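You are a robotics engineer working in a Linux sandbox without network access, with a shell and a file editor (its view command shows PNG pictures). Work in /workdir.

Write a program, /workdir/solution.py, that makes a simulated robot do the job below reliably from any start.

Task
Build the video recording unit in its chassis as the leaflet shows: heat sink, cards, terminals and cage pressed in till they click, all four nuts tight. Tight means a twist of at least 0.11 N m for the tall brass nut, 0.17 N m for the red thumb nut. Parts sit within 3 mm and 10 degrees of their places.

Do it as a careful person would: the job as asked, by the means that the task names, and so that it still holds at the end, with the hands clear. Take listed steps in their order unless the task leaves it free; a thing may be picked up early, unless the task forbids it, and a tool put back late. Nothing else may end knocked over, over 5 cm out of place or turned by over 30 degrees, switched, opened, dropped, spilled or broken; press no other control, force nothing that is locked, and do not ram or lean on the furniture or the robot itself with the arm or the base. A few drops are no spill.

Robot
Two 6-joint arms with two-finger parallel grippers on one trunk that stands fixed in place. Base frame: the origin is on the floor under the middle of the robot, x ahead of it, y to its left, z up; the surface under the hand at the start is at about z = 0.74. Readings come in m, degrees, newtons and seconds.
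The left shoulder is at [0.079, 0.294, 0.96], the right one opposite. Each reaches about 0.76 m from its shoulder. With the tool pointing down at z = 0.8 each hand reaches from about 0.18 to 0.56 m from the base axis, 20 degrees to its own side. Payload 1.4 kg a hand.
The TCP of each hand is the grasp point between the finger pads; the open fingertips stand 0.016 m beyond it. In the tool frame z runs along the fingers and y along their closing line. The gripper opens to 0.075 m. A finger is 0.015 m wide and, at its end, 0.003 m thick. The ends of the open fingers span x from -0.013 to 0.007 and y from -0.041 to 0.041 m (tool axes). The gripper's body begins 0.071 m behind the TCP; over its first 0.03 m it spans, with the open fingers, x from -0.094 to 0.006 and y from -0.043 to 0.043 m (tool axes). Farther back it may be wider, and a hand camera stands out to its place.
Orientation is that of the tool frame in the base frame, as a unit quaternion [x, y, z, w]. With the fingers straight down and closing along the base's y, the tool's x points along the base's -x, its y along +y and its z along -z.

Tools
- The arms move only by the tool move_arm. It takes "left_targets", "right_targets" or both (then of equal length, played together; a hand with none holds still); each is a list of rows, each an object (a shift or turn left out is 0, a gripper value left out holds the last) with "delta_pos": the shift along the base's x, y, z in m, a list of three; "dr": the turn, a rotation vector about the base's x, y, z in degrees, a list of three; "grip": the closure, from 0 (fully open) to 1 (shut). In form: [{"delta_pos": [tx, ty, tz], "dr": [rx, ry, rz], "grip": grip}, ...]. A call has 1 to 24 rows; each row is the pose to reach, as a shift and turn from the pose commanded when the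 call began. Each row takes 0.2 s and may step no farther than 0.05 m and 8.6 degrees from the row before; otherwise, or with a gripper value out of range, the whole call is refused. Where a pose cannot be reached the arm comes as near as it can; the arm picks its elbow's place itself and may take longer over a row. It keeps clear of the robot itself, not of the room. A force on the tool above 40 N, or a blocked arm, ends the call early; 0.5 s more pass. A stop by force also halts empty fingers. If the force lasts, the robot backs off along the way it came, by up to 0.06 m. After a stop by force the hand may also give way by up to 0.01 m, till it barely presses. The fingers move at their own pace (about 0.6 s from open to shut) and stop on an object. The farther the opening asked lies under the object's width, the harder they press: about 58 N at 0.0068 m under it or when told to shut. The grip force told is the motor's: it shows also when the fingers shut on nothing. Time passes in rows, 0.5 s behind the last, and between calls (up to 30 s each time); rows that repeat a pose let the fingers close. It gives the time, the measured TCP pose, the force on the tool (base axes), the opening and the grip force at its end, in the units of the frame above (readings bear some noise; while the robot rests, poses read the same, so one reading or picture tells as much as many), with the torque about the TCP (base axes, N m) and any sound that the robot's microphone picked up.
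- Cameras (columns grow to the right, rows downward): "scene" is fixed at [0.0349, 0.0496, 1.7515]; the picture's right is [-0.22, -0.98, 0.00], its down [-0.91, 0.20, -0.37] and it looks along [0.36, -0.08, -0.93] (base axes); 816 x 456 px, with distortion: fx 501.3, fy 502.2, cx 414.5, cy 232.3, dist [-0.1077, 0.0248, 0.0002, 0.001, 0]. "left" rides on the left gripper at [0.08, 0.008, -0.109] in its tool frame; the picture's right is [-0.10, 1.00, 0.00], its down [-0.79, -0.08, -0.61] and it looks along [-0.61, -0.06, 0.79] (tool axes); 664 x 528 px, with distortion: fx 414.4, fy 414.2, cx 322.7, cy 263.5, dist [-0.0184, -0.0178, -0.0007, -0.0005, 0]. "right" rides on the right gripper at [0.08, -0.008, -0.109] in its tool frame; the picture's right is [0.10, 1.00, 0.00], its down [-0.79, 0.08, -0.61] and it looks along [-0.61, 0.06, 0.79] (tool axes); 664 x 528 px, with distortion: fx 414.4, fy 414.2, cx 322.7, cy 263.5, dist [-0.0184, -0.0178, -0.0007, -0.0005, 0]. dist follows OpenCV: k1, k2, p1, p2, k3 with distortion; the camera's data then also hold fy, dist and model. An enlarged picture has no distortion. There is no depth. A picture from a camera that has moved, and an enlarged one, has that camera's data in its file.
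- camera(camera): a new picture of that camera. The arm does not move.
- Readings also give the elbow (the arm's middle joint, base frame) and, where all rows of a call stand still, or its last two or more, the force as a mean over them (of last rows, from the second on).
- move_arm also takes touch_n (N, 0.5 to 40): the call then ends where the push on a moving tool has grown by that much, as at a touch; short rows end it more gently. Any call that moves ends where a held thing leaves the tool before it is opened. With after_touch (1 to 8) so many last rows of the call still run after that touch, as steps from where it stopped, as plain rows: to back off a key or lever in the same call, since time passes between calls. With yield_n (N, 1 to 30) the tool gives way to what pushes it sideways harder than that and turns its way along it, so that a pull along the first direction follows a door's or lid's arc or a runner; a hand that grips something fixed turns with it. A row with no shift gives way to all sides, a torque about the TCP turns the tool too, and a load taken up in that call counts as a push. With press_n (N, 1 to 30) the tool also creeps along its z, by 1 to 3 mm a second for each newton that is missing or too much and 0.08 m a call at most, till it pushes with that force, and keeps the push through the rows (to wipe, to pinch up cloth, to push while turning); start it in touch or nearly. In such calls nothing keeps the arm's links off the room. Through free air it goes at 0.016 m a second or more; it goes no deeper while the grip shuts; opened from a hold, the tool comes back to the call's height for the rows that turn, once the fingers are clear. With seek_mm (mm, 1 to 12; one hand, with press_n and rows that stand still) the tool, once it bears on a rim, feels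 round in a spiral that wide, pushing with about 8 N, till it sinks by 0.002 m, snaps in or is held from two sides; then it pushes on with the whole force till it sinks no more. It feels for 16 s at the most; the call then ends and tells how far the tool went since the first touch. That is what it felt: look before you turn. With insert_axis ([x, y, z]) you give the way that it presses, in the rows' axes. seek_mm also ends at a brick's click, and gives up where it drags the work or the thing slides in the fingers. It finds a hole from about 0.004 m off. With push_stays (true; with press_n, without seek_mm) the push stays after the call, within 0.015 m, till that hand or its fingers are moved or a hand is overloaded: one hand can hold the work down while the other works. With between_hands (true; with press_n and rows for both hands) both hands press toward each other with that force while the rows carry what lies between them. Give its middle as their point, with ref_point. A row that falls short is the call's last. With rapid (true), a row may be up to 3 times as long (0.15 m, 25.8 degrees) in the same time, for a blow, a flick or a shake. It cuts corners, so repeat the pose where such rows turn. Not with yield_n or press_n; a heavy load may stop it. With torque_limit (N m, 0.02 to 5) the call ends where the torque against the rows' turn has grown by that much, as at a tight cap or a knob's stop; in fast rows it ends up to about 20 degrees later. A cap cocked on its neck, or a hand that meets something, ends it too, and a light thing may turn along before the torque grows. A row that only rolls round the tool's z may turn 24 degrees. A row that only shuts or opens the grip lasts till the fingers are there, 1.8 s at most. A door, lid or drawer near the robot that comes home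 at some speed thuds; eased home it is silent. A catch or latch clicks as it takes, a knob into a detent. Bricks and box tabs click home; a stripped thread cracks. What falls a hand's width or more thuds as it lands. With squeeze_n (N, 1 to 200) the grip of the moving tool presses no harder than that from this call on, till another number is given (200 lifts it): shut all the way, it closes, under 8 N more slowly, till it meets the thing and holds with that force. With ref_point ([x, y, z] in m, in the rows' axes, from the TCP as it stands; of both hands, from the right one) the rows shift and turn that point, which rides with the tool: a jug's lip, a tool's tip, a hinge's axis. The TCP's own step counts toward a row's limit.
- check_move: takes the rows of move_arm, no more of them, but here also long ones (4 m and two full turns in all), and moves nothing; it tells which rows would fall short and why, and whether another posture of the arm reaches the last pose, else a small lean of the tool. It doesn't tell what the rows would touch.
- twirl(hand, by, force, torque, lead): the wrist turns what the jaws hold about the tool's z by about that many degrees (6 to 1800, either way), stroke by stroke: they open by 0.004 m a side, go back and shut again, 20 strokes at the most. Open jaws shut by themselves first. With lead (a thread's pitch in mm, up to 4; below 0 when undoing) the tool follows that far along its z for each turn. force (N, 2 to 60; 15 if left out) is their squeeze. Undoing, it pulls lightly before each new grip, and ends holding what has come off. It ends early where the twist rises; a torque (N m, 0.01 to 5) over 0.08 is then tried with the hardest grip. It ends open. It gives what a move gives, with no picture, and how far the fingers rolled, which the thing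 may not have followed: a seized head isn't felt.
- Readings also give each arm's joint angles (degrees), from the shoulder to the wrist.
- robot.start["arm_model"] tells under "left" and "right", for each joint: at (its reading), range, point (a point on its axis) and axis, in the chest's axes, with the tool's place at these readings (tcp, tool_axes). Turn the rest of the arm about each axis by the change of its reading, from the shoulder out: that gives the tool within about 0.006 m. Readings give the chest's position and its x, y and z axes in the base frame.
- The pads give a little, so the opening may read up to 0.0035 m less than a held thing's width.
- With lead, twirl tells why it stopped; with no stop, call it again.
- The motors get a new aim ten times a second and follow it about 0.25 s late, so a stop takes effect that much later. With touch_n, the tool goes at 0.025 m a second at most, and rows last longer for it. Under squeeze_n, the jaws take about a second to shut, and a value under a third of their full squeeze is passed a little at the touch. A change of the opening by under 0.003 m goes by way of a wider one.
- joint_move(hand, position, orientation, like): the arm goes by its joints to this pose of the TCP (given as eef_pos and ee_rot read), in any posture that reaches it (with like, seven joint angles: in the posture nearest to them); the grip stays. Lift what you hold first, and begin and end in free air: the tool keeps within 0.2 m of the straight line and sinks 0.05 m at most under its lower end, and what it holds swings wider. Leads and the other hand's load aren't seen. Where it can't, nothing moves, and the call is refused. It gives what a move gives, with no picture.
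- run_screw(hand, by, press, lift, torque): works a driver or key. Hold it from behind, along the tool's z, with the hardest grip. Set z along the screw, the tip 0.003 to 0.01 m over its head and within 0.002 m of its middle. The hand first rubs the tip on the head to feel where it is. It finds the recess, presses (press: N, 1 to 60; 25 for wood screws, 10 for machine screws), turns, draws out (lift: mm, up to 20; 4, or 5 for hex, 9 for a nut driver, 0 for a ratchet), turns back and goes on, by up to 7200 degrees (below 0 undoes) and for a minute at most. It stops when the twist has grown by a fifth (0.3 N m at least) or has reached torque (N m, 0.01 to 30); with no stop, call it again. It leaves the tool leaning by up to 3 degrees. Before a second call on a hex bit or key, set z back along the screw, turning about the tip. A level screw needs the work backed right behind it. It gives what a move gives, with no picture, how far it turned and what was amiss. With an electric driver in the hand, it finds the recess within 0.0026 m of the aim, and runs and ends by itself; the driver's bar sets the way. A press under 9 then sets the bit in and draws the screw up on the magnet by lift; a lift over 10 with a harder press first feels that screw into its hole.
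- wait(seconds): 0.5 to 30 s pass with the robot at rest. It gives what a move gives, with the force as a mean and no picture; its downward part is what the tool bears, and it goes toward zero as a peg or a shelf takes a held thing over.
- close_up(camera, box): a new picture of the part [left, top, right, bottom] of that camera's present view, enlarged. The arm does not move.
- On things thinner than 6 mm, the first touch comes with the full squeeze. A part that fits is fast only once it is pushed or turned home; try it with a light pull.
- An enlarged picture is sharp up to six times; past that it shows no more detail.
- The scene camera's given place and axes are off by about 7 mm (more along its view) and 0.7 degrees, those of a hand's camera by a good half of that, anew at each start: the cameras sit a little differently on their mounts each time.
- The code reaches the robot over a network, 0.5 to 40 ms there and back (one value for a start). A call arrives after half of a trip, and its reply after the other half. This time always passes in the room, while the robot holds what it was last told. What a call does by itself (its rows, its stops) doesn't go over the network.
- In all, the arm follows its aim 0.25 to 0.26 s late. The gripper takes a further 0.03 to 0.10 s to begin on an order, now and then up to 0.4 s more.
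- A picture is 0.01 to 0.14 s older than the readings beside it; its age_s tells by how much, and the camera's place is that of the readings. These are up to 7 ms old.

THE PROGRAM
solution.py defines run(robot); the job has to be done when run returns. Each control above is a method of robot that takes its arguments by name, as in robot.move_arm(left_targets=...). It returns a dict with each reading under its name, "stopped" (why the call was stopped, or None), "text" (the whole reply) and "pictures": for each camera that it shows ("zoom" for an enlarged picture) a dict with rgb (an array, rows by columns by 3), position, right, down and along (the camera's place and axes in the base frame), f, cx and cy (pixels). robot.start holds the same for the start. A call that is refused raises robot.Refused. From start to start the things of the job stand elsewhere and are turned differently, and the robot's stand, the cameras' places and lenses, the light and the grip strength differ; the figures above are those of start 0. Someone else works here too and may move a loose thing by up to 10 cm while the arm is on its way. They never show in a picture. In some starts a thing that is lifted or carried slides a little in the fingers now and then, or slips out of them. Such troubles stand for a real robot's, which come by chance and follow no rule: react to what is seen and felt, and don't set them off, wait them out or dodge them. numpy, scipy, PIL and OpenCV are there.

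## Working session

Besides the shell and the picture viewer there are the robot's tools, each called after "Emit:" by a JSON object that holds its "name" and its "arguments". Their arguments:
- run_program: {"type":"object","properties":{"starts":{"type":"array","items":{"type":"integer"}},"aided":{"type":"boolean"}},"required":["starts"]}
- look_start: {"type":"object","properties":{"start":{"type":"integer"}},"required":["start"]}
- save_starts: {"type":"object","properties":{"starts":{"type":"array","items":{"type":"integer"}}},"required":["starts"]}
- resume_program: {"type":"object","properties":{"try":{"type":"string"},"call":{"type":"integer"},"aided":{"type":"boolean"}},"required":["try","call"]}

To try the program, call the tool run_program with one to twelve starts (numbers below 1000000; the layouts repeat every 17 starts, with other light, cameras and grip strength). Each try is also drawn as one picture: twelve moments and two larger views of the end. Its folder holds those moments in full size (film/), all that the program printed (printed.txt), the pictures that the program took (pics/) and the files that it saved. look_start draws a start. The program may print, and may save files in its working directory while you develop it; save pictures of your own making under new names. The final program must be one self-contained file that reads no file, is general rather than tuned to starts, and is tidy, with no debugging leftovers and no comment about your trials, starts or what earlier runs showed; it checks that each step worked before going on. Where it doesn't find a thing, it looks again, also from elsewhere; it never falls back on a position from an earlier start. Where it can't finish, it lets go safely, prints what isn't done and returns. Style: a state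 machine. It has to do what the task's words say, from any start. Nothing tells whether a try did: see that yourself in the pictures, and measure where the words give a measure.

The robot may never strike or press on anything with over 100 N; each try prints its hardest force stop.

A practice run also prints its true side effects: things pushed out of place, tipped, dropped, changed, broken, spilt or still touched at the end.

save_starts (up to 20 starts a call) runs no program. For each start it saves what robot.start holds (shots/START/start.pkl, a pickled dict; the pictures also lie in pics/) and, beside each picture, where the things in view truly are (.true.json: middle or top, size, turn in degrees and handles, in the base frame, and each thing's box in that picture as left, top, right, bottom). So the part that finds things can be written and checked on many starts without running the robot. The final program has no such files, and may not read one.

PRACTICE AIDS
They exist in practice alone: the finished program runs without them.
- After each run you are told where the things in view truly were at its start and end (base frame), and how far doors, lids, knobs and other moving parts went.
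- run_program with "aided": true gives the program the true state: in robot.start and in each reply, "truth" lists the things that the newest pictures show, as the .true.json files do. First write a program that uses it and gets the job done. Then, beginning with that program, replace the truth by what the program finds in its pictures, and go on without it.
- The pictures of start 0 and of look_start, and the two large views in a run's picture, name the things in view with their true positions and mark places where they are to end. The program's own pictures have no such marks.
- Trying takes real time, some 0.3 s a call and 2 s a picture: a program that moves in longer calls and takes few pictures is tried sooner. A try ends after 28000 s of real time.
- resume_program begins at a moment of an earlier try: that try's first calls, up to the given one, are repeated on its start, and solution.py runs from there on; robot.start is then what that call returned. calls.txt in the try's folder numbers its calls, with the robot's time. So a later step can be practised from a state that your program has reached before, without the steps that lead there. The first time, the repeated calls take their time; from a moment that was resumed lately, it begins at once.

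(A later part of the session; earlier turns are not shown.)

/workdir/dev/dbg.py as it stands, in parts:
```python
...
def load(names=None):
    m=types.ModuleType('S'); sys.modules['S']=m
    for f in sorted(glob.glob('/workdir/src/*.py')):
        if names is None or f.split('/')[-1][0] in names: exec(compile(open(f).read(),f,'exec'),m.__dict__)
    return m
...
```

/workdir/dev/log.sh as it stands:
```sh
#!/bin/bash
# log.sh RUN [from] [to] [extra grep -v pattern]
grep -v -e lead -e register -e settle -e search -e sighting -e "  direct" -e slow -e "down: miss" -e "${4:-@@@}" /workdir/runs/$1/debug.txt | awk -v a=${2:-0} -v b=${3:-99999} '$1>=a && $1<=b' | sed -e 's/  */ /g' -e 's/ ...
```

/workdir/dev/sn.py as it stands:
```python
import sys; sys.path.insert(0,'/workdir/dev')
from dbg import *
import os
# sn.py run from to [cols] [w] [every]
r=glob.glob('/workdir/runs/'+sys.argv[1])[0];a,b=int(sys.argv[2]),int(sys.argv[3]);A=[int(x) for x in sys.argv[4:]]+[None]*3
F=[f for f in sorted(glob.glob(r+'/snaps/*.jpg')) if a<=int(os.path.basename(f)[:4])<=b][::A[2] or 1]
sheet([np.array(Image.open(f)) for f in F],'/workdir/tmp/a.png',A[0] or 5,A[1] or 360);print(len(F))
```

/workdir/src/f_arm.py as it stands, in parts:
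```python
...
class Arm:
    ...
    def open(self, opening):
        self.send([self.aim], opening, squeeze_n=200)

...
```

```bash
cd /workdir && awk '$1>=228 && $1<=244 || $1>=350 && $1<=382' runs/025_start3/debug.txt | grep -v -e register -e settle -e direct | sed 's/  */ /g' | cut -c1-110;  W=130 dev/log.sh 025_start3 570 720 | grep true | cut -c1-80;  W=130 dev/log.sh 025_start3 864 1030 | grep -v "true \[-1[0-9][0-9]" | head -90; python dev/sn.py 025_start3 576 616 4 400
```

```text
 229 435.1 test 2209 twists [ 0.12 0.19 0.16 0.25 -0.04 0.1 0.18 0.09] sq 39.9 
 238 446.7 test 2280 twists [0.15 0.13 0.18 0.21 0.14 0.14 0.19 0.17] sq 40.6 
 244 451.0 true [30.0, -5.2, 23.0] yaw -135.0 tilt 0 [12.0, 34.0]
 244 451.0 true [-216.0, 331.8, 1.0] yaw -77.0 tilt 180 [-10.0, 12.0]
 244 451.0 seated 0.82 c0.84 s0.90 n214 off [ 0.6 0.1 -0. 0.3 -0.1 -0. ]
 244 451.0 == brass nut [-24. 75. 11.6]
 244 451.0 plan 32.9 left w16 lean 33>54 onto ground [-217. 332. 1.] > [-39. 236. 9.]
 244 451.0 slow plan 10.1
 350 691.5 stroke 1680 twist -0.02 off [-0.2 -0.1 -0.2 -0.1 0.1 0.1] sq 38.3 
 352 699.8 stroke 1785 twist -0.04 off [ 0.1 -0.4 0.3 -0. -0. 0.2] sq 37.5 
 354 708.4 stroke 1890 twist 0.00 off [ 0. -0.1 -0.1 -0. 0.1 -0. ] sq 38.0 
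 356 717.0 stroke 1995 twist 0.03 off [ 0.5 -0.8 -1. 0. 0.2 0.1] sq 37.9 
 358 725.9 stroke 2100 twist 0.11 off [-0.2 -0.6 -0.4 0.1 0.1 1.7] sq 38.7 
 367 739.2 test 2205 twists [0.14 0.12 0.25 0.16 0.09 0.18 0.07 0.08] sq 37.2 
 376 752.8 test 2310 twists [-0.02 0.16 0.05 0.25 0.13 0.16 0.02 0.13] sq 35.6 
 382 757.4 true [30.0, -5.2, 23.0] yaw -135.0 tilt 0 [12.0, 34.0]
 382 757.4 true [-24.0, 75.8, 23.0] yaw -29.0 tilt 0 [12.0, 34.0]
 382 757.4 seated 0.79 c0.85 s1.00 n202 off [ 0.4 0.1 1.6 -0.4 0.5 -0. ]
 382 757.4 == coin cell [-6. -5. 11.6]
 382 757.4 plan 0.9 left w3 lean 0>18 onto seat [-170. 78. 10.] > [-3. -5. 12.]
 573 1032.9 true [45.0, 57.8, 21.0] yaw 90.0 tilt 0 [12.0, 31.0]
 573 1032.9 true [45.0, 25.8, 21.0] yaw -90.0 tilt 0 [12.0, 31.0]
 576 1039.1 true [-214.0, 221.8, 20.0] yaw -88.0 tilt 0 [0.0, 40.0]
 585 1060.6 true [-48.0, 39.8, 53.0] yaw -90.0 tilt 1 [33.0, 73.0]
 588 1067.2 true [-119.0, 189.8, 51.0] yaw -164.0 tilt 26 [30.0, 71.0]
 596 1076.6 true [-114.0, 174.8, 5.0] yaw -165.0 tilt 90 [0.0, 10.0]
 599 1082.2 true [-114.0, 174.8, 5.0] yaw -165.0 tilt 90 [0.0, 10.0]
 609 1096.2 true [-130.0, 217.8, 31.0] yaw -1.0 tilt 176 [11.0, 52.0]
 612 1098.0 true [-129.0, 214.8, 30.0] yaw 0.0 tilt 159 [9.0, 50.0]
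 615 1099.7 true [-129.0, 221.8, 41.0] yaw 0.0 tilt 157 [21.0, 62.0]
 624 1114.0 true [-130.0, 204.8, 5.0] yaw 0.0 tilt 90 [0.0, 10.0]
 628 1124.1 true [-130.0, 204.8, 5.0] yaw 0.0 tilt 90 [0.0, 10.0]
 636 1135.3 true [-38.0, 257.8, 33.0] yaw -15.0 tilt 4 [13.0, 54.0]
 644 1146.1 true [-40.0, 255.8, 20.0] yaw -15.0 tilt 0 [0.0, 40.0]
 653 1157.1 true [-48.0, 39.8, 53.0] yaw -90.0 tilt 0 [33.0, 73.0]
 656 1164.3 true [-122.0, 242.8, 58.0] yaw -165.0 tilt 32 [38.0, 78.0]
 665 1178.7 true [-121.0, 233.8, 5.0] yaw -165.0 tilt 90 [0.0, 10.0]
 669 1189.8 true [-121.0, 233.8, 5.0] yaw -165.0 tilt 90 [0.0, 10.0]
 679 1203.2 true [-224.0, 240.8, 32.0] yaw -120.0 tilt 176 [11.0, 52.0]
 682 1205.0 true [-213.0, 233.8, 28.0] yaw -120.0 tilt 157 [8.0, 49.0]
 685 1206.6 true [-223.0, 239.8, 27.0] yaw -121.0 tilt 159 [6.0, 48.0]
 693 1215.2 true [-239.0, 249.8, 5.0] yaw -121.0 tilt 90 [0.0, 10.0]
 696 1225.8 true [-239.0, 249.8, 5.0] yaw -121.0 tilt 90 [0.0, 10.0]
 704 1237.2 true [-88.0, -39.2, 33.0] yaw -171.0 tilt 90 [13.0, 53.0]
 712 1250.1 true [-90.0, -33.2, 20.0] yaw -8.0 tilt 90 [0.0, 40.0]
 720 1259.8 true [-47.0, 42.8, 54.0] yaw -108.0 tilt 89 [34.0, 74.0]
 864 1468.6 true [0.0, 0.8, 61.0] yaw -90.0 tilt 1 [18.0, 104.0]
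 864 1468.6 seated 0.86 c0.85 s0.37 n881 off [1.3 -0.3 -1. -0.4 -0.3 -0.7]
 864 1468.6 == red nut [53. -24.5 86.]
 864 1468.6 plan 2.5 left w24 lean 13>3 onto seat [-254. -97. 8.] > [53. -24. 86.]
 867 1480.4 true [-254.0, -95.2, 7.0] yaw -171.0 tilt 0 [0.0, 14.0]
 867 1480.4 seen 0.58 c0.53 s1.00 moved 1.8 11.1
 869 1487.2 at grip: miss [0.7 -0.9 -0.5] 0.4 force [-0.6 0.6 -0.2]
 870 1488.3 closed: width 22.2 of 24.0 squeeze 48.5 miss [1.2 -0.7 0.2]
 875 1496.6 true [51.0, -25.2, 112.0] yaw 35.0 tilt 1 [105.0, 119.0]
 875 1496.6 held 0.81/0.81 n149 from anchor [0.6 0. 0.2 0. -1.3 0.1] 
 876 1499.3 lowered to 3.5: [-1.3 -0.3 6.1 -0.3 0.1 -0.] 
 877 1500.0 push 2: off [-1.3 0.3 2.1] turn [-0.5 0.3 0.1] F [-6.2 3.7 1.3] w 22.2 
 879 1500.0 true [54.0, -22.2, 102.0] yaw 35.0 tilt 1 [95.0, 109.0]
 879 1500.0 held 0.81/0.82 n149 from anchor [0.6 0. 0.2 0.1 -1.2 0.1] 
 879 1500.0 seen at [-0.4 0.7 7.2 -0.4 -0. 0.]
 880 1504.9 wiggle: off [-3.4 -2. -4.7] turn [-0.2 0.7 -0.3] 
 882 1506.9 push 2: off [-2.2 -2.2 -1.8] turn [-0.5 0.6 0.] F [-3. 1.2 2.2] w 22.2 
 884 1506.9 true [52.0, -24.2, 97.0] yaw 35.0 tilt 0 [90.0, 104.0]
 884 1506.9 held 0.81/0.82 n149 from anchor [0.7 0. 0.2 0.1 -1.4 0.1] 
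 884 1506.9 seen at [-1.2 -1.9 2.3 -0.4 1.1 -0.]
 890 1512.0 true [52.0, -24.2, 97.0] yaw 35.0 tilt 0 [90.0, 104.0]
 890 1512.0 seated 0.84 c0.87 s1.00 n245 off [-0.2 -0.6 5.1 -0.3 1.4 0.]
 890 1512.0 stroke left 105.0 lean 18
 893 1518.6 true [52.0, -24.2, 97.0] yaw 35.0 tilt 0 [90.0, 104.0]
 896 1522.7 at grip: miss [0.5 0.3 -0.6] 0.2 force [-0.1 -0.4 1.]
 906 1536.2 first twists [0.02 0. 0.05 0.06 0.07 0.04 0.01 -0.04] w 22.6 sq 40.0
 908 1544.2 stroke 105 twist -0.02 off [-0.3 -1.1 -0.2 -0.4 0.1 0.2] sq 40.6 
 910 1552.5 stroke 210 twist -0.02 off [-0.5 -0.9 0.2 -0.3 0.1 0.2] sq 40.8 
 912 1560.8 stroke 315 twist 0.03 off [-0.3 -1.1 0.3 -0.4 0.1 0.2] sq 40.8 
 914 1568.8 stroke 420 twist -0.00 off [-0.4 -1. 0. -0.3 0.1 0.2] sq 41.3 
 916 1577.1 stroke 525 twist 0.06 off [-0.2 -1.3 0.6 -0.4 0.1 0.4] sq 40.2 
 918 1585.4 stroke 630 twist -0.03 off [-0.4 -2.1 -1.1 -0.1 0. -0.3] sq 40.5 
 927 1598.9 test 735 twists [0.03 0.06 -0.02 0.02 0.05 0. 0.01 -0.01] sq 44.3 
 929 1607.4 stroke 840 twist 0.00 off [-0.3 -1.5 0.6 -0.3 0.1 0.5] sq 41.2 
 931 1615.5 stroke 945 twist 0.00 off [-0.3 -1.2 -0.3 -0.2 0.2 0.4] sq 41.7 
 933 1623.5 stroke 1050 twist 0.04 off [-0.4 -0.7 0.1 0.2 0.2 0.2] sq 43.5 
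 935 1631.8 stroke 1155 twist 0.05 off [-0.2 -1.3 0.3 -0.4 0.2 0.] sq 40.1 
 937 1640.3 stroke 1260 twist 0.01 off [-0.5 -0.8 0. -0.3 -0.2 0.4] sq 41.5 
 939 1648.5 stroke 1365 twist -0.00 off [-0.4 -1.2 0.6 -0.3 -0. 0.3] sq 44.1 
 948 1662.1 test 1470 twists [0.03 0. 0.01 0.03 0. 0. 0.02 0.04] sq 41.5 
 950 1670.1 stroke 1575 twist -0.04 off [-0.2 -1.9 0.2 -0.4 0.1 0.4] sq 45.0 
 952 1678.4 stroke 1680 twist 0.05 off [-0.3 -1.2 -0.1 -0.3 -0.1 0.4] sq 43.4 
 954 1686.5 stroke 1785 twist 0.04 off [0. -1.2 -0.1 -0.1 0.2 0.1] sq 40.6 
 956 1694.8 stroke 1890 twist 0.04 off [0.1 -1.9 -0.3 -0. 0.1 -0.2] sq 41.9 
 958 1702.8 stroke 1995 twist 0.03 off [-0.2 -1.5 0.2 -0.3 0. 0.5] sq 40.9 
 960 1711.1 stroke 2100 twist 0.23 off [-0.5 -0.9 -0.1 -0.2 0.2 1.6] sq 40.7 
 969 1724.7 test 2205 twists [0.28 0.13 0.41 0.46 0.33 0.4 0.29 0.28] sq 39.4 
 976 1736.6 !! move_arm stopped in row 3 (left hand): the held thing left the tool; the commanded pose is now the measured one
 976 1736.6 TROUBLE in test_nut: the arm was stopped at the nut
 980 1739.1 true [52.0, -24.2, 92.0] yaw -42.0 tilt 0 [85.0, 99.0]
 980 1739.1 seated 0.80 c0.80 s0.86 n247 off [0.2 0.3 -0.1 0.5 -0.8 0.]
 980 1739.1 stroke left 105.0 lean 18
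 983 1743.8 true [52.0, -24.2, 92.0] yaw -42.0 tilt 0 [85.0, 99.0]
 988 1749.3 at grip: miss [0.1 -0.7 0.3] 0.2 force [-2. 1.4 -0.4]
 998 1762.8 first twists [0.4 0.3 0.45 0.28 0.44 0.28 0.44 0.42] w 22.8 sq 42.5
1000 1771.0 !! move_arm stopped in row 16 (left hand): the held thing left the tool; the commanded pose is now the measured one
1000 1771.0 TROUBLE in turn_nut: the arm was stopped at the nut
1004 1773.5 true [53.0, -24.2, 92.0] yaw -45.0 tilt 0 [85.0, 99.0]
1004 1773.5 seated 0.84 c0.82 s0.82 n249 off [0.2 0.4 -0.8 1.3 0.2 0.]
1004 1773.5 stroke left 105.0 lean 18
1007 1778.6 true [53.0, -24.2, 92.0] yaw -45.0 tilt 0 [85.0, 99.0]
1011 1783.7 at grip: miss [1. -1.8 -9.] 0.1 force [2.2 -0.5 5.4]
1011 1783.7 TROUBLE in reach_nut: the fingers did not get round the part
1015 1786.1 true [53.0, -24.2, 92.0] yaw -45.0 tilt 0 [85.0, 99.0]
1015 1786.1 seated 0.81 c0.82 s0.89 n247 off [-0.5 -0.7 0.2 0.2 -0.7 0.]
1015 1786.1 stroke left 105.0 lean 18
1018 1789.1 true [53.0, -24.2, 92.0] yaw -45.0 tilt 0 [85.0, 99.0]
1022 1794.2 at grip: miss [-0.5 0.2 -1.9] 0.3 force [-2. 0.9 -0.3]
1030 1806.2 !! move_arm stopped in row 3 (left hand): the held thing left the tool; the commanded pose is now the measured one
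1030 1806.2 TROUBLE in reach_nut: the arm was stopped at the nut
8
```

View /workdir/tmp/a.png

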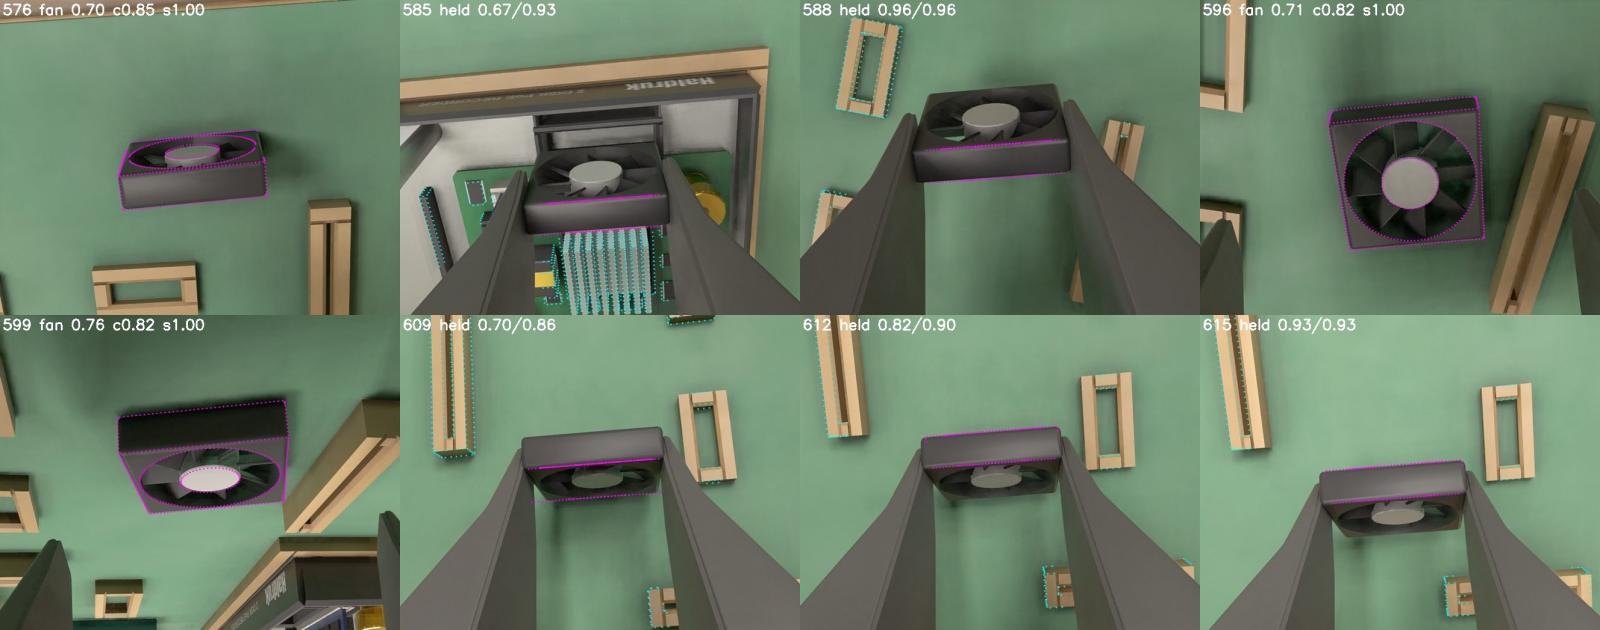

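```bash
cd /workdir && cat src/b_models.py | sed -n 1,125p; sed -n 95,262p src/c_vision.py
```

```text
# ------------------------------------------------------------------------------------------------------ models

TABLE_Z, TABLE_FRONT = -10.0, -295.0
MAT = ((-254.3, 92.9), (-325.8, 291.5))
FLOOR_Z, BOARD_Z, PCB = 6.0, 10.0, 1.6
BOARD_AT = np.array([10.0, 35.0, BOARD_Z])
STUDS = ((30.0, -5.0), (-24.0, 75.0))
STUD_TOP = 21.0
POSTS = ((53.0, -24.5), (-53.0, -24.5))
SHOULDER_Z, POST_TOP = 82.0, 95.0
LID_Z, LID_HEIGHT = 20.0, 66.0


def at(x, y, z):
    return np.array([x, y, z], float)


def block(middle, size, z, colour, drawn=True):
    return box(span(middle[0], size[0]), span(middle[1], size[1]), z, colour, drawn)


def fence(middle, size, wall, z, colour):
    """Four plain walls of the given outer size."""
    (x, y), (a, b) = middle, size
    return [solid for s in (-0.5, 0.5) for solid in (block((x + s * (a - wall), y), (wall, b), z, colour),
                                                     block((x, y + s * (b - wall)), (a - 2 * wall, wall), z, colour))]


def chassis_solids():
    floor = (FLOOR_Z, BOARD_Z)
    solids = [block((0, 0), (125, 185), (0, FLOOR_Z), "grey")]
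    solids += fence((0, 0), (130, 190), 2.5, (0, 24.5), "black") + fence((0, 0), (146, 206), 7.7, (0, 6), "wood")
    for x, y in STUDS:
        solids += [barrel(at(x, y, FLOOR_Z), 3.8, 4, "brass"), barrel(at(x, y, BOARD_Z), 1.9, STUD_TOP - BOARD_Z - 1, "brass")]
    for x, y in POSTS:
        solids += [barrel(at(x, y, FLOOR_Z), 4.35, SHOULDER_Z - FLOOR_Z, "steel"),
                   barrel(at(x, y, SHOULDER_Z), 2.4, POST_TOP - SHOULDER_Z - 1, "steel")]
    for x, y in ((50, 79), (48, 41), (6, 35), (-30, -9), (-30, 29)):
        solids.append(barrel(at(x, y, FLOOR_Z), 3.8, floor[1] - floor[0], "black"))
    for s in (-1, 1):
        solids += [block((0, -60 + 29.1 * s), (60, 2.6), (FLOOR_Z, 15), "black"),
                   block((56.15 * s, -60), (2.6, 40), (FLOOR_Z, 15), "black")]
    solids += socket((-48, 40), (11.8, 41.7), (FLOOR_Z, 20), 2.1, 1.7, "black")
    return solids + socket((-58, 40), (4.4, 41.7), (FLOOR_Z, 19.7), 2.1, 1.7, "black")


HOLDERS = {
    "power card": ((-170, 262.8), (43.8, 3.8), 10), "terminal a": ((-170, 202.8), (8.6, 24.5), 5),
    "terminal b": ((-170, 137.8), (8.6, 24.5), 5), "coin cell": ((-170, 77.8), (21.8, 5), 10),
    "fan": ((-132, 17.8), (11.8, 41.8), 6), "filter": ((-195, 17.8), (4.8, 41.8), 14),
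    "memory card": ((-75, 167.8), (3.8, 55.8), 10), "disk a": ((-160, -157.2), (101.8, 16.8), 9.5),
    "disk b": ((-160, -222.2), (101.8, 16.8), 9.5)}


def holder_solids():
    solids = [block((32, y), (70, 6), (0, 7.7), "wood") for y in (199.8, 259.8)]
    for middle, opening, height in HOLDERS.values():
        solids += fence(middle, np.add(opening, 9.2), 4.6, (0, height), "wood")
    return solids


def board_model():
    def slot(middle, outer, top, colour):
        return socket(middle, np.subtract(outer, 5.2), (PCB, top), 2.6, 1.5, colour)

    solids = [block((0, 0), (94, 108), (0, PCB), "pcb"), block((-4, 4), (24, 24), (PCB, 2.5), "steel"),
              block((-3, -24), (7.5, 12), (PCB, 14.7), "yellow")]
    solids += [block((x, -24), (5.25, 12), (PCB, 14.7), "black") for x in (-9.375, 3.375)]
    solids += slot((-38, -8), (8.4, 60.4), 8.7, "white") + slot((10, 42), (48.4, 8.4), 8.6, "black")
    solids += slot((-16, -40), (26, 9), 8.7, "black") + slot((-4, 4), (38.2, 38.2), 4.6, "black")
    solids += slot((36, 22), (11.3, 27.4), 7.4, "green") + slot((36, -10), (11.3, 27.4), 7.4, "green")
    chips = ((41, 46, 6, 6), (39, -42, 8, 10), (22, 12, 6, 10), (22, -6, 6, 8), (16, -22, 6, 8), (16, 29.5, 10, 7),
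             (0, 29.5, 6, 7), (-16, 29.5, 8, 7), (-28, -0.5, 4, 19), (-38, -46, 10, 6))
    solids += [block(c[:2], c[2:], (PCB, 2.05), "black") for c in chips]
    return Model(solids, [ring(at(x, y, BOARD_Z + PCB) - BOARD_AT, r) for x, y in STUDS for r in (2.6, 5.1)])


def terminal_model():
    places = 4.52 * np.arange(-2, 3)
    return Model([block((0, 0), (9.85, 23.8), (6, 18.1), "green"), block((0, 0), (6, 22), (0, 6), "green")],
                 [ring(at(0, y, 18.2), 1.5, 2, 16) for y in places]
                 + [patch(x, span(y, 2.8), (8.2, 12.2)) for y in places for x in (-5, 5)], 0.6,
                 paints=[barrel(at(0, y, 17.5), 1.5, 1, "steel") for y in places]
                 + [block((0, y), (11, 2.8), (8.2, 12.2), "black") for y in places])


def cage_model():
    solids = [block((0, 0), (108, 54), (0, 2.3), "teal"), block((0, 0), (44, 3.8), (2.3, 40), "teal")]
    return Model(solids + [s for y in (-16, 16) for s in socket((0, y), (102.2, 16.6), (2.3, 22), 2.8, 1.5, "teal")])


def lid_model():
    under, plate = SHOULDER_Z - LID_Z, LID_HEIGHT + 4
    solids = fence((0, 0), (137, 197), 2, (0, under), "black")
    solids += [block((0, 0), (137, 197), (under, LID_HEIGHT), "black"), block((0, 0), (28, 89.6), (LID_HEIGHT, plate), "steel")]
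    solids += [block((6.3 * k, 0), (2.8, 89.6), (plate, 83), "steel") for k in range(-2, 3)]
    return Model(solids, [ring(at(x, y, LID_HEIGHT), 3.1) for x, y in POSTS], 2.0)


CHASSIS = Model(chassis_solids(), step=2.0)
FIXTURES = Model(holder_solids())
KIT = Model(CHASSIS.solids + FIXTURES.solids + [box(*MAT, (TABLE_Z, 0), "mat")], step=2.0)
SURROUNDINGS = Model([box((-55, 300), (312, 700), (TABLE_Z, 55), "tray"), box((-270, 90), (-700, -352), (TABLE_Z, 45), "tray"),
                      box((95, 400), (-700, -300), (TABLE_Z, 40), "cloth"),
                      Solid([(x, y, z) for x, z in ((100, TABLE_Z), (175, 260), (260, TABLE_Z)) for y in (-200, 200)], "paper")])
TRUNK = Model([box((-200, 145), (-380, 380), (500, 841), "trunk")]
              + [barrel(at(60, y, 500), 78, 530, "trunk") for y in (-300, 300)])
TRUNK_SEEN = Model([box((-200, 138), (-360, 360), (700, 835), "trunk")])
MODELS = {
    "board": board_model(),
    "brass nut": Model([barrel(at(0, 0, 0), 5.5, 13, "brass"), barrel(at(0, 0, 13), 7.75, 9, "brass")],
                       [ring(at(0, 0, z), 2.35) for z in (0, 22)], 0.6),
    "coin cell": Model([barrel(at(0, -1.6, 10), 10, 3.2, "steel", 1)], step=0.7),
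    "heat sink": Model([block((0, 0), (32, 32), (0, 4.3), "steel")]
                       + [block((0, 30 * (k / 7 - 0.5)), (32, 2), (4.3, 18.3), "steel") for k in range(8)], step=1.0),
    "power card": Model([block((0, 0), (42, 2), (0, 32), "red"), block((0, 0), (16, 10), (10.8, 28.8), "yellow")]
                        + [block((x, 0), (6, 4.7), (10.8, 28.8), "black") for x in (-15, 15)], step=0.7),
    "memory card": Model([block((0, 0), (2, 54), (0, 28), "blue")]
                         + [block((0, 12.7 * (k - 1.5)), (4.4, 10), (10, 25), "black") for k in range(4)], step=1.0),
    "terminal": terminal_model(),
    "fan": Model([block((0, 0), (9.5, 39.7), (0.15, 39.85), "black")],
                 [ring(at(x, 0, 20), r, 0) for x in (-4.85, 4.85) for r in (7.8, 18.5)], 1.0,
                 paints=[barrel(at(-6, 0, 20), 7.8, 12, "white", 0)]),
    "filter": Model([block((0, 0), (3, 40), (0, 56), "blue")], [patch(x, span(0, 34.5), (3, 42)) for x in (-1.5, 1.5)], 1.0,

    def redrawn(self, R, f, size):
        """The picture as a camera in the same place would show it, with other axes, focal length and size."""
        other = copy.copy(self)
        other.T, other.f, other.size = pose(self.T[:3, 3], R), f, np.array([size, size])
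        other.centre, other._tensors, other._planes = (other.size - 1) / 2, {}, {}
        source, target = (np.array([[v.f, 0, v.centre[0]], [0, v.f, v.centre[1]], [0, 0, 1]]) @ v.T[:3, :3].T
                          for v in (self, other))
        other.rgb = cv2.warpPerspective(cv2.GaussianBlur(self.rgb, (0, 0), max(0.4 * self.f / f, 0.3)),
                                        target @ np.linalg.inv(source), (size, size), borderMode=cv2.BORDER_REPLICATE)
        return other

    def smooth(self):
        return cv2.blur(self.rgb, (3, 3))

    def tensor(self, level):
        """The colour structure tensor of the picture, halved so many times."""
        if level not in self._tensors:
            image = np.log(self.rgb.astype(np.float32) + 25)
            for _ in range(level):
                image = cv2.pyrDown(image)
            image = cv2.GaussianBlur(image, (0, 0), 0.8 if level == 0 else 0.4)
            gx, gy = (cv2.Scharr(image, cv2.CV_32F, *d, scale=1 / 32) for d in ((1, 0), (0, 1)))
            self._tensors[level] = np.dstack([(a * b).mean(2) for a, b in ((gx, gx), (gx, gy), (gy, gy))])
        return self._tensors[level]

    def edge_planes(self, level):
        """For each of some directions, how much more a pixel is an edge with that normal than its surroundings."""
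        if level not in self._planes:
            planes = [edge_strength(self.tensor(level), k * np.pi / DIRECTIONS) for k in range(DIRECTIONS)]
            self._planes[level] = np.array([p - 0.5 * cv2.blur(p, (9, 9)) for p in planes])
        return self._planes[level]

    def crossings(self, pixels, normals, reach):
        """Edges met along each normal within reach pixels: their offsets and their strengths (0 to 1)."""
        level = int(np.clip(np.log2(max(reach, 1) / 6), 0, 3))
        scale = 2 ** level
        steps = np.arange(-np.ceil(reach / scale) - 1, np.ceil(reach / scale) + 1.1, 0.7)
        grid = (pixels[:, None] / scale + steps[:, None] * normals[:, None]).astype(np.float32)
        J = cv2.remap(self.tensor(level), grid[..., 0], grid[..., 1], cv2.INTER_CUBIC)
        nx, ny = normals[:, :1], normals[:, 1:]
        across = np.maximum(J[..., 0] * nx * nx + 2 * J[..., 1] * nx * ny + J[..., 2] * ny * ny, 1e-10)
        share = np.clip(across / (np.abs(J[..., 0] + J[..., 2]) + 1e-9), 0, 1)
        g = np.log(across)
        before, here, after = g[:, :-2], g[:, 1:-1], g[:, 2:]
        strength = (across / (across + EDGE_CONTRAST ** 2) * share ** 4)[:, 1:-1]
        strength = np.where((here > before) & (here >= after), strength, 0)
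        offset = steps[1:-1] + 0.35 * np.clip((after - before) / np.maximum(2 * here - before - after, 1e-6), -1, 1)
        best = np.argsort(-strength, axis=1)[:, :5]
        return scale * np.take_along_axis(offset, best, 1), np.take_along_axis(strength, best, 1)


def seen_edges(model, T, view, covers=(), most=600):
    """The model's edge points and tangents (model frame) that show in a view. covers: (model, pose) in front."""
    eye = apply(inv(T), view.T[:3, 3])
    p, t = model.outline(eye)
    sight = (p - eye) / np.linalg.norm(p - eye, axis=1, keepdims=True)
    keep = view.inside(view.pixels(apply(T, p))) & (np.abs((sight * t).sum(1)) < 0.97)
    keep &= apply(inv(view.T) @ T, p)[:, 2] > 20
    p, t = p[keep], t[keep]
    if len(p) > 3 * most:
        pick = np.random.default_rng(0).permutation(len(p))[:3 * most]
        p, t = p[pick], t[pick]
    for other, where in [(model, T), *covers]:
        if len(p):
            local = inv(where) @ T
            keep = ~other.hides(apply(local, eye), apply(local, p), -0.12 if other is model else other.halo)
            p, t = p[keep], t[keep]
    return p, t


def image_normals(view, points, tangents):
    here = view.pixels(points)
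    d = view.pixels(points + 0.1 * tangents) - here
    return here, d[:, ::-1] * (1, -1) / (np.linalg.norm(d, axis=1, keepdims=True) + 1e-12)


def pixel_rates(view, points, normals, about):
    """How far each point moves along its image normal for a shift (mm) and a turn (degrees) about a point."""
    q = apply(inv(view.T), points)
    g = view.f / q[:, 2:] * np.c_[normals, -(normals * q[:, :2]).sum(1) / q[:, 2]] @ view.T[:3, :3].T
    return np.c_[g, np.radians(np.cross(points - about, g))]


def nearest_crossing(offsets, strengths, now, sigma):
    """Soft choice among the edges met: the way still to go, and how much it counts."""
    w = strengths * np.exp(-0.5 * ((offsets - now[:, None]) / sigma) ** 2)
    total = w.sum(1)
    return (w * offsets).sum(1) / (total + 1e-9) - now, total / (total + 0.3)


def trust(shift, turn):
    """Information matrix of a pose known to so many mm and degrees (numbers or triples)."""
    return np.diag(1 / np.r_[np.broadcast_to(shift, 3), np.broadcast_to(turn, 3)].astype(float) ** 2)


class Fit:
    """A pose, the share of the model's edges found there, their number and the information on the pose:
    in all, and from the pictures alone."""

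    def __init__(self, T, score=0.0, count=0, info=None, seen=None):
        self.T, self.score, self.count, self.info, self.seen = T, score, count, info, seen


def fit(model, views, T, prior, blurs=(2.0, 1.0, 0.5, 0.25), covers=(), about=None, anchor=None, most=600):
    """Pulls a model onto the edges in the views, from far (blurs, in mm) to near.

    prior is the information on the pose anchor (T if none), for shifts of and turns about the point about.
    Edges may show a little outside or inside their places, so in each view the model may seem farther or nearer.
    """
    anchor = T if anchor is None else anchor
    local = model.middle if about is None else apply(inv(T), about)
    result, farther = Fit(T, info=prior), np.zeros(len(views))
    for blur in blurs:
        groups = []
        for k, view in enumerate(views):
            p, t = seen_edges(model, T, view, covers, most)
            if len(p) > 3:
                ray = (apply(T, p.mean(0)) - view.T[:3, 3]) * EDGE_BIAS / max(np.linalg.norm(p.std(0)), 6)
                world = apply(T, p) + farther[k] * ray
                pixels, normals = image_normals(view, world, t @ T[:3, :3].T)
                sigma = max(blur * view.f / np.median(apply(inv(view.T), world)[:, 2]), 0.7)
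                groups.append((k, ray, p, pixels, normals, sigma, view.crossings(pixels, normals, 3 * sigma)))
        if not groups:
            return Fit(T, info=prior)
        for _ in range(5):
            centre, found = apply(T, local), []
            H = block_diag(prior, np.eye(len(views)))
            b = -H @ np.r_[centre - apply(anchor, local), spin_of(T[:3, :3] @ anchor[:3, :3].T), farther]
            for k, ray, p, pixels, normals, sigma, (offsets, strengths) in groups:
                world = apply(T, p) + farther[k] * ray
                now = ((views[k].pixels(world) - pixels) * normals).sum(1)
                way, weight = nearest_crossing(offsets, strengths, now, sigma)
                J = pixel_rates(views[k], world, normals, centre + farther[k] * ray)
                J = np.c_[J, np.outer(J[:, :3] @ ray, np.arange(len(views)) == k)]
                w = weight / (1.5 * sigma) ** 2 * min(1.0, 150 / len(p))
                H += J.T @ (J * w[:, None])
                b += J.T @ (w * way)
                found.append((strengths * np.exp(-0.5 * ((offsets - now[:, None]) / (1.3 * sigma)) ** 2)).max(1))
            step = 1.3 * np.linalg.solve(H, b)
            T, farther = shifted(turned(T, step[3:6], centre), step[:3]), farther + step[6:]
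        found, info = np.concatenate(found), H[:6, :6] - H[:6, 6:] @ np.linalg.solve(H[6:, 6:], H[6:, :6])
        result = Fit(T, float(found.mean()), len(found), info, info - prior)
    return result


def slide(model, view, poses, reach, cell, covers=(), most=250):
    """Slides each pose across the picture by up to reach mm, in steps of about cell mm: [(score, pose)], best first."""
    depth = apply(inv(view.T) @ poses[0], model.middle)[2]
    level = int(np.clip(np.round(np.log2(cell * view.f / depth)), 0, 4))
    scale = 2 ** level
    r = int(np.ceil(reach * view.f / depth / scale))
    planes = np.pad(view.edge_planes(level), ((0, 0), (r + 1, r + 1), (r + 1, r + 1)))
    windows = np.lib.stride_tricks.sliding_window_view(planes, (2 * r + 1, 2 * r + 1), (1, 2))
    results = []
    for T in poses:
        p, t = seen_edges(model, T, view, covers, most)
        if len(p) < 12:
            continue
        pixels, normals = image_normals(view, apply(T, p), t @ T[:3, :3].T)
        direction = np.round(np.arctan2(normals[:, 1], normals[:, 0]) / np.pi * DIRECTIONS).astype(int) % DIRECTIONS
        u, v = np.round(pixels / scale).astype(int).T + 1
        weight = np.bincount(direction)[direction] ** -0.4
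        scores = np.tensordot((weight / weight.sum()).astype(np.float32), windows[direction, v, u], 1)
        dv, du = np.unravel_index(scores.argmax(), scores.shape)
        way = view.T[:3, :3] @ [du - r, dv - r, 0] * scale * np.median(apply(inv(view.T) @ T, p)[:, 2]) / view.f
        results.append((float(scores.max()), shifted(T, way)))
    return sorted(results, key=lambda item: -item[0])
```

```bash
cd /workdir && sed -n 125,162p src/b_models.py; cat src/k_plan.py | sed -n 1,135p; python - <<'E'
import json,glob
for s in range(17):
    T={}
    for f in glob.glob(f'/workdir/shots/{s}/**/*.true.json',recursive=True):
        d=json.load(open(f))
        for t in (d if isinstance(d,list) else d.get('things',[])): T[t['name']]=t
    print(s,[(k,t.get('yaw'),t.get('tilt')) for k,t in T.items() if 'fan' in k and 'hold' not in k])
E
```

```text
    "filter": Model([block((0, 0), (3, 40), (0, 56), "blue")], [patch(x, span(0, 34.5), (3, 42)) for x in (-1.5, 1.5)], 1.0,
                    paints=[block((0, 0), (4, 34.5), (3, 42), "steel")]),
    "cage": cage_model(),
    "disk": Model([block((0, 0), (100, 15), (0, 70), "black")], paints=[block((0, 0), (94, 16), (3, 67), "label")]),
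    "lid": lid_model(),
    "red nut": Model([barrel(at(0, 0, 0), 5.8, 5, "red"), barrel(at(0, 0, 5), 11.8, 9, "red")],
                     [ring(at(0, 0, z), 2.85) for z in (0, 14)], 0.6)}

# The finger's sections from its tip back: z, the x of its slanted edge and its thickness.
FINGER = ((16, -5.2, 2.8), (0.5, -18.7, 5.4), (-11, -31.5, 7.4), (-34, -60, 17), (-47, -94, 23.5), (-68, -94, 23.5))
FINGER_FRONT, WIDEST = 6.0, 75.0


def finger_solids(width):
    return [Solid([(x, sign * (width / 2 + y), z) for z, back, thick in pair for x in (FINGER_FRONT, back) for y in (0, thick)],
                  "hand") for sign in (-1, 1) for pair in zip(FINGER, FINGER[1:])]


def body_solids(side):
    eye = 8 * SIDES[side]
    cube = at(86, eye, -116) + np.array(list(itertools.product((-11.5, 11.5), repeat=3))) @ spin(37.6 * Y)
    return [box((-94, 6), (-43, 43), (-86, -56), "hand"), box((-94, -70), (-20, 20), (-112, -86), "hand"),
            barrel(at(-44, 0, -205), 30, 120, "hand"), box((-15, 80), span(eye, 11), (-122, -110), "hand"),
            Solid(cube, "hand")]


@functools.lru_cache(64)
def hand_cover(width):
    """What the hand hides from its own camera."""
    return Model(finger_solids(width) + [box((-94, 6), (-43 - width / 4, 43 + width / 4), (-86, -54), "hand")], halo=1.0)


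def finger_outlines(width):
    """The lines that bound both fingers in the picture of their own camera."""
    lines = ([(-5.13, 0, 16), (-18.66, 0, 0.5), (-38.18, 1.96, -17), (-60.14, 0.16, -34)],
             [(6, 2.81, 15.36), (6, 7.41, -11.11), (6, 16.43, -33)], [(6, 2, 16), (6, 0, 16), (-5.13, 0, 16)])
    marks = [(np.array(line) + width / 2 * Y) * (1, sign, 1) for line in lines for sign in (-1, 1)]
    return Model([box((-1, 1), (-1, 1), (40, 41), "hand", False)], marks, 0.8)

# ---------------------------------------------------------------------------------------------- choosing grasps

# Where each part may be gripped: closing axis, the box between the two faces, and what such a grip costs extra.
HANDLES = {
    "board": [(1, (-12, 6), (-30, -18), (2, 14.7), 0), (0, (-12, 6), (-30, -18), (2, 14.7), 0.5),
              (1, (-12, 12), (37.8, 46.2), (2, 8.6), 3), (0, (-42.2, -33.8), (-16, 16), (2, 8.7), 3)],
    "brass nut": [(1, (-0.5, 0.5), (-8, 8), (13.5, 21.5), 0)],
    "red nut": [(1, (-0.5, 0.5), (-12, 12), (5.5, 13.5), 0)],
    "coin cell": [(1, (-7.5, 7.5), (-1.6, 1.6), (2, 19), 0)],
    "heat sink": [(1, (-16, 16), (-16, 16), (0, 18.3), 0), (0, (-16, 16), (-16, 16), (0, 18.3), 0.7)],
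    "power card": [(1, (-8, 8), (-5, 5), (10.8, 28.8), 0), (0, (-21, 21), (-1, 1), (0, 32), 0.5)],
    "memory card": [(1, (-1, 1), (-27, 27), (0, 28), 0.5), (0, (-2.2, 2.2), (-12, 12), (10, 25), 0)],
    "terminal": [(1, (-5, 5), (-12, 12), (6, 18), 0), (0, (-5, 5), (-12, 12), (6, 18), 0)],
    "fan": [(1, (-5, 5), (-20, 20), (0, 40), 0), (0, (-5, 5), (-20, 20), (0, 40), 0.5)],
    "filter": [(1, (-1.5, 1.5), (-20, 20), (0, 56), 0.5), (0, (-1.5, 1.5), (-15, 15), (42, 56), 0)],
    "cage": [(1, (-22, 22), (-1.9, 1.9), (20, 40), 0), (1, (-20, 20), (-27, 27), (5, 22), 2)],
    "disk": [(1, (-25, 25), (-7.5, 7.5), (40, 70), 0)],
    "lid": [(0, (-14, 14), (-24, 24), (66, 83), 0)]}
# More handles, for parts that lie awkwardly.
SPARE_HANDLES = {
    "brass nut": [(2, (-4, 4), (-4, 4), (0, 22), 2)], "red nut": [(2, (-4, 4), (-4, 4), (0, 14), 2)],
    "coin cell": [(0, (-10, 10), (-1.6, 1.6), (9.5, 10.5), 2)], "heat sink": [(2, (-16, 16), (-16, 16), (0, 18.3), 1)],
    "power card": [(2, (-12, 12), (-1, 1), (0, 32), 1)], "memory card": [(2, (-1, 1), (-14, 14), (0, 28), 1)],
    "terminal": [(2, (-3, 3), (-11, 11), (0, 18), 1)], "filter": [(2, (-1.5, 1.5), (-14, 14), (0, 56), 1)],
    "disk": [(2, (-25, 25), (-7.5, 7.5), (0, 70), 2), (1, (20, 50), (-7.5, 7.5), (40, 70), 2)]}
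# The axes that may point up when a part is laid down on the way, and the holders that keep it upright.
RESTS = {"board": [Z], "brass nut": [Z, X, -Z], "red nut": [Z, X, -Z], "coin cell": [Y], "heat sink": [Z, X, Y],
         "power card": [Y], "memory card": [X], "terminal": [Z, X, Y], "fan": [Z, X], "filter": [X], "cage": [Z, Y],
         "disk": [X], "lid": [Z]}
STANDS = {"power card": ["power card"], "memory card": ["memory card"], "coin cell": ["coin cell"], "filter": ["filter"],
          "disk": ["disk a", "disk b"]}
LEAST_ROOM, REGRASP = 0.2, 6.0


class Grips:
    """Tool poses in a part's frame, with their widths and costs. Those of a group have the same orientation.
    Bold grips are more, and they make do with narrower margins."""

    def __init__(self, bold, poses, width, cost, group):
        self.poses, self.width, self.cost, self.group = map(np.array, (poses, width, cost, group))
        self.first = np.flatnonzero(np.diff(self.group, prepend=-1))
        self.bold, self.pick_gap, self.release_gap = (bold, 1.5, 0.2) if bold else (bold, 3.0, 0.8)

    def least(self, values):
        return np.minimum.reduceat(values, self.first)

    def shell(self, side, width, rough):
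        return hand_shell(side, width, rough) * np.float32([1, 1, 1, 0.35 if self.bold else 1])


@functools.lru_cache(2)
def grips_of(kind, bold=False):
    """All ways to lay the finger pads on a handle; a wide patch of contact near the part's middle is cheap."""
    rows, depths = [], (3, 4.5) * bold + (6, 8, 10, 12.5, 15, 18, 22, 27)
    for axis, *ranges, extra in HANDLES[kind] + SPARE_HANDLES.get(kind, []) * bold:
        closing, start = np.eye(3)[axis], -Z if axis < 2 else X
        face = np.array(list(itertools.product(*([np.mean(r)] if k == axis else np.linspace(*r, int(np.ptp(r)) + 1)
                                                 for k, r in enumerate(ranges)))))
        middle = face.mean(0)
        for sign, turn in itertools.product((1, -1), range(0, 360, 3 if axis < 2 else 9)):
            z = spin(turn * closing) @ start
            if z[2] > -0.4 and kind in ALWAYS_UPRIGHT or turn and kind == "coin cell" and axis == 1:
                continue
            R = np.array([np.cross(sign * closing, z), sign * closing, z]).T
            local = (face - middle) @ R
            places = np.array([(x, 0, local[:, 2].min() + depth - 16) for depth in depths for x in (-6, -3, 0, 3, 6, 10, 14)])
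            x, z = (local[:, k] - places[:, k, None] for k in (0, 2))
            on = (x < FINGER_FRONT - 1.5) & (z < 14.5 + bold) & (z > -12) & (x > FINGER[0][1] + 2 - bold + 0.87 * (z - 16))
            count = np.maximum(on.sum(1), 1)
            centre = on @ face / count[:, None]
            spread = np.sqrt(np.maximum(on @ (face ** 2).sum(1) / count - (centre ** 2).sum(1), 1e-6))
            off, rim = np.linalg.norm(np.cross(centre - middle, start), axis=1), np.abs((on * x).sum(1) / count + 2)
            cost = (2.6 / spread) ** 2 + (off / 7) ** 2 + (rim / 9) ** 2 + 0.9 * np.maximum(6 - (on * (16 - z)).max(1), 0) * bold
            group = rows[-1][3] + 1 if rows else 0
            rows += [(pose(middle + R @ p, R), np.ptp(ranges[axis]), extra + c, group) for p, c in zip(places, cost) if c < 4.5 + 4 * bold]
    return Grips(bold, *zip(*rows))


def twins(kind, T):
    """All poses in which a part looks just as at T."""
    middle = MODELS[kind].middle
    if kind not in ROUND:
        return np.array([T @ pose(middle - S @ middle, S) for S in SYMMETRIES.get(kind, HALF_TURN[:1])])
    poses = np.array([T @ turned(HERE, a * ROUND[kind], middle) for a in range(360)])
    if kind == "coin cell":
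        return poses[::3]
    if abs(T[2, 2]) > 0.94:
        return poses[::10]
    level = np.abs(poses[:180, 2, 1]).argmin()
    return poses[(level + np.add.outer((0, 180), (0, -12, 12, -24, 24, -36, 36)).ravel()) % 360]


def like(kind, T, other):
    """The pose nearest to another one in which a part looks just as at T."""
    if kind not in ROUND:
        return min(twins(kind, T), key=lambda twin: gap(twin, other)[1])
    middle, axis, now = MODELS[kind].middle, T[:3, :3] @ ROUND[kind], other[:3, :3] @ ROUND[kind]
    R = spin(swing(now, axis if axis @ now > 0 or kind != "coin cell" else -axis)) @ other[:3, :3]
    return pose(apply(T, middle) - R @ middle, R)


def slack(poses, point, tilts, lifts=(0,)):
    """The poses, also tilted about a point and raised, and what each of these departures costs."""
    turns = [0 * X] + [sign * a * axis for a in tilts for axis in (X, Y) for sign in (1, -1)]
    ways = list(itertools.product(poses, turns, lifts))
    return (np.array([shifted(turned(T, turn, point), lift * Z) for T, turn, lift in ways]),
            np.array([0.7 * np.linalg.norm(turn) + 0.6 * lift for _, turn, lift in ways]))


def posture_cost(arm, tools):
    """Joints near their limits, a leaning hand and a camera that looks along the table all cost."""
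    spare = arm.reach(tools)
    lean, sight = (np.degrees(np.arccos(np.clip(-tools[..., 2, :3] @ axis, -1, 1))) for axis in (Z, arm.mount[:3, 2]))
    cost = (np.maximum(12 - spare, 0) / 6) ** 2 + (lean / 60) ** 2 + (np.maximum(sight - 55, 0) / 22) ** 2
    return np.where((spare > LEEWAY) & (lean < 70), cost, np.inf)


def room_cost(room):
    return np.where(room > LEAST_ROOM, (np.maximum(3 - room, 0) / 1.4) ** 2, np.inf)


class Site:
    """What it costs an arm to hold a part at any of some poses, and lift above them, with each grip.
    The costs start as lower bounds."""

    def __init__(self, arm, relief, grips, poses, gap_, wanted=True, extra=0.0, lift=0.0):
        self.arm, self.relief, self.grips, self.poses, self.gap = arm, relief, grips, poses, gap_
        self.base = np.full((len(poses), len(grips.cost)), np.inf)
        for row, T, more in zip(self.base, poses, np.broadcast_to(extra, len(poses))):
            tools = T @ grips.poses[grips.first]
            slope = np.degrees(np.arcsin(np.abs(tools[:, 2, 1]).clip(0, 1)))
            rough = np.where((slope < 32) & (leeway(arm.readings(tools)) > -6) & (tools[:, 2, 2] < -0.3), (slope / 16) ** 2, np.inf)
            some = np.flatnonzero(np.isfinite(rough[grips.group]) & wanted)
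            row[some] = posture_cost(arm, T @ grips.poses[some]) + rough[grips.group[some]] + more
0 [('cooling fan', 84.0, 90)]
1 [('cooling fan', 167.0, 0)]
2 [('cooling fan', 158.0, 17)]
3 [('cooling fan', -88.0, 0)]
4 [('cooling fan', -2.0, 0)]
5 [('cooling fan', 24.0, 0)]
6 [('cooling fan', -16.0, 0)]
7 [('cooling fan', -170.0, 0)]
8 [('cooling fan', 54.0, 0)]
9 [('cooling fan', 1.0, 23)]
10 [('cooling fan', -170.0, 0)]
11 [('cooling fan', 160.0, 16)]
12 [('cooling fan', 31.0, 90)]
13 [('cooling fan', 109.0, 0)]
14 [('cooling fan', -97.0, 0)]
15 [('cooling fan', -128.0, 0)]
16 [('cooling fan', 96.0, 0)]
```

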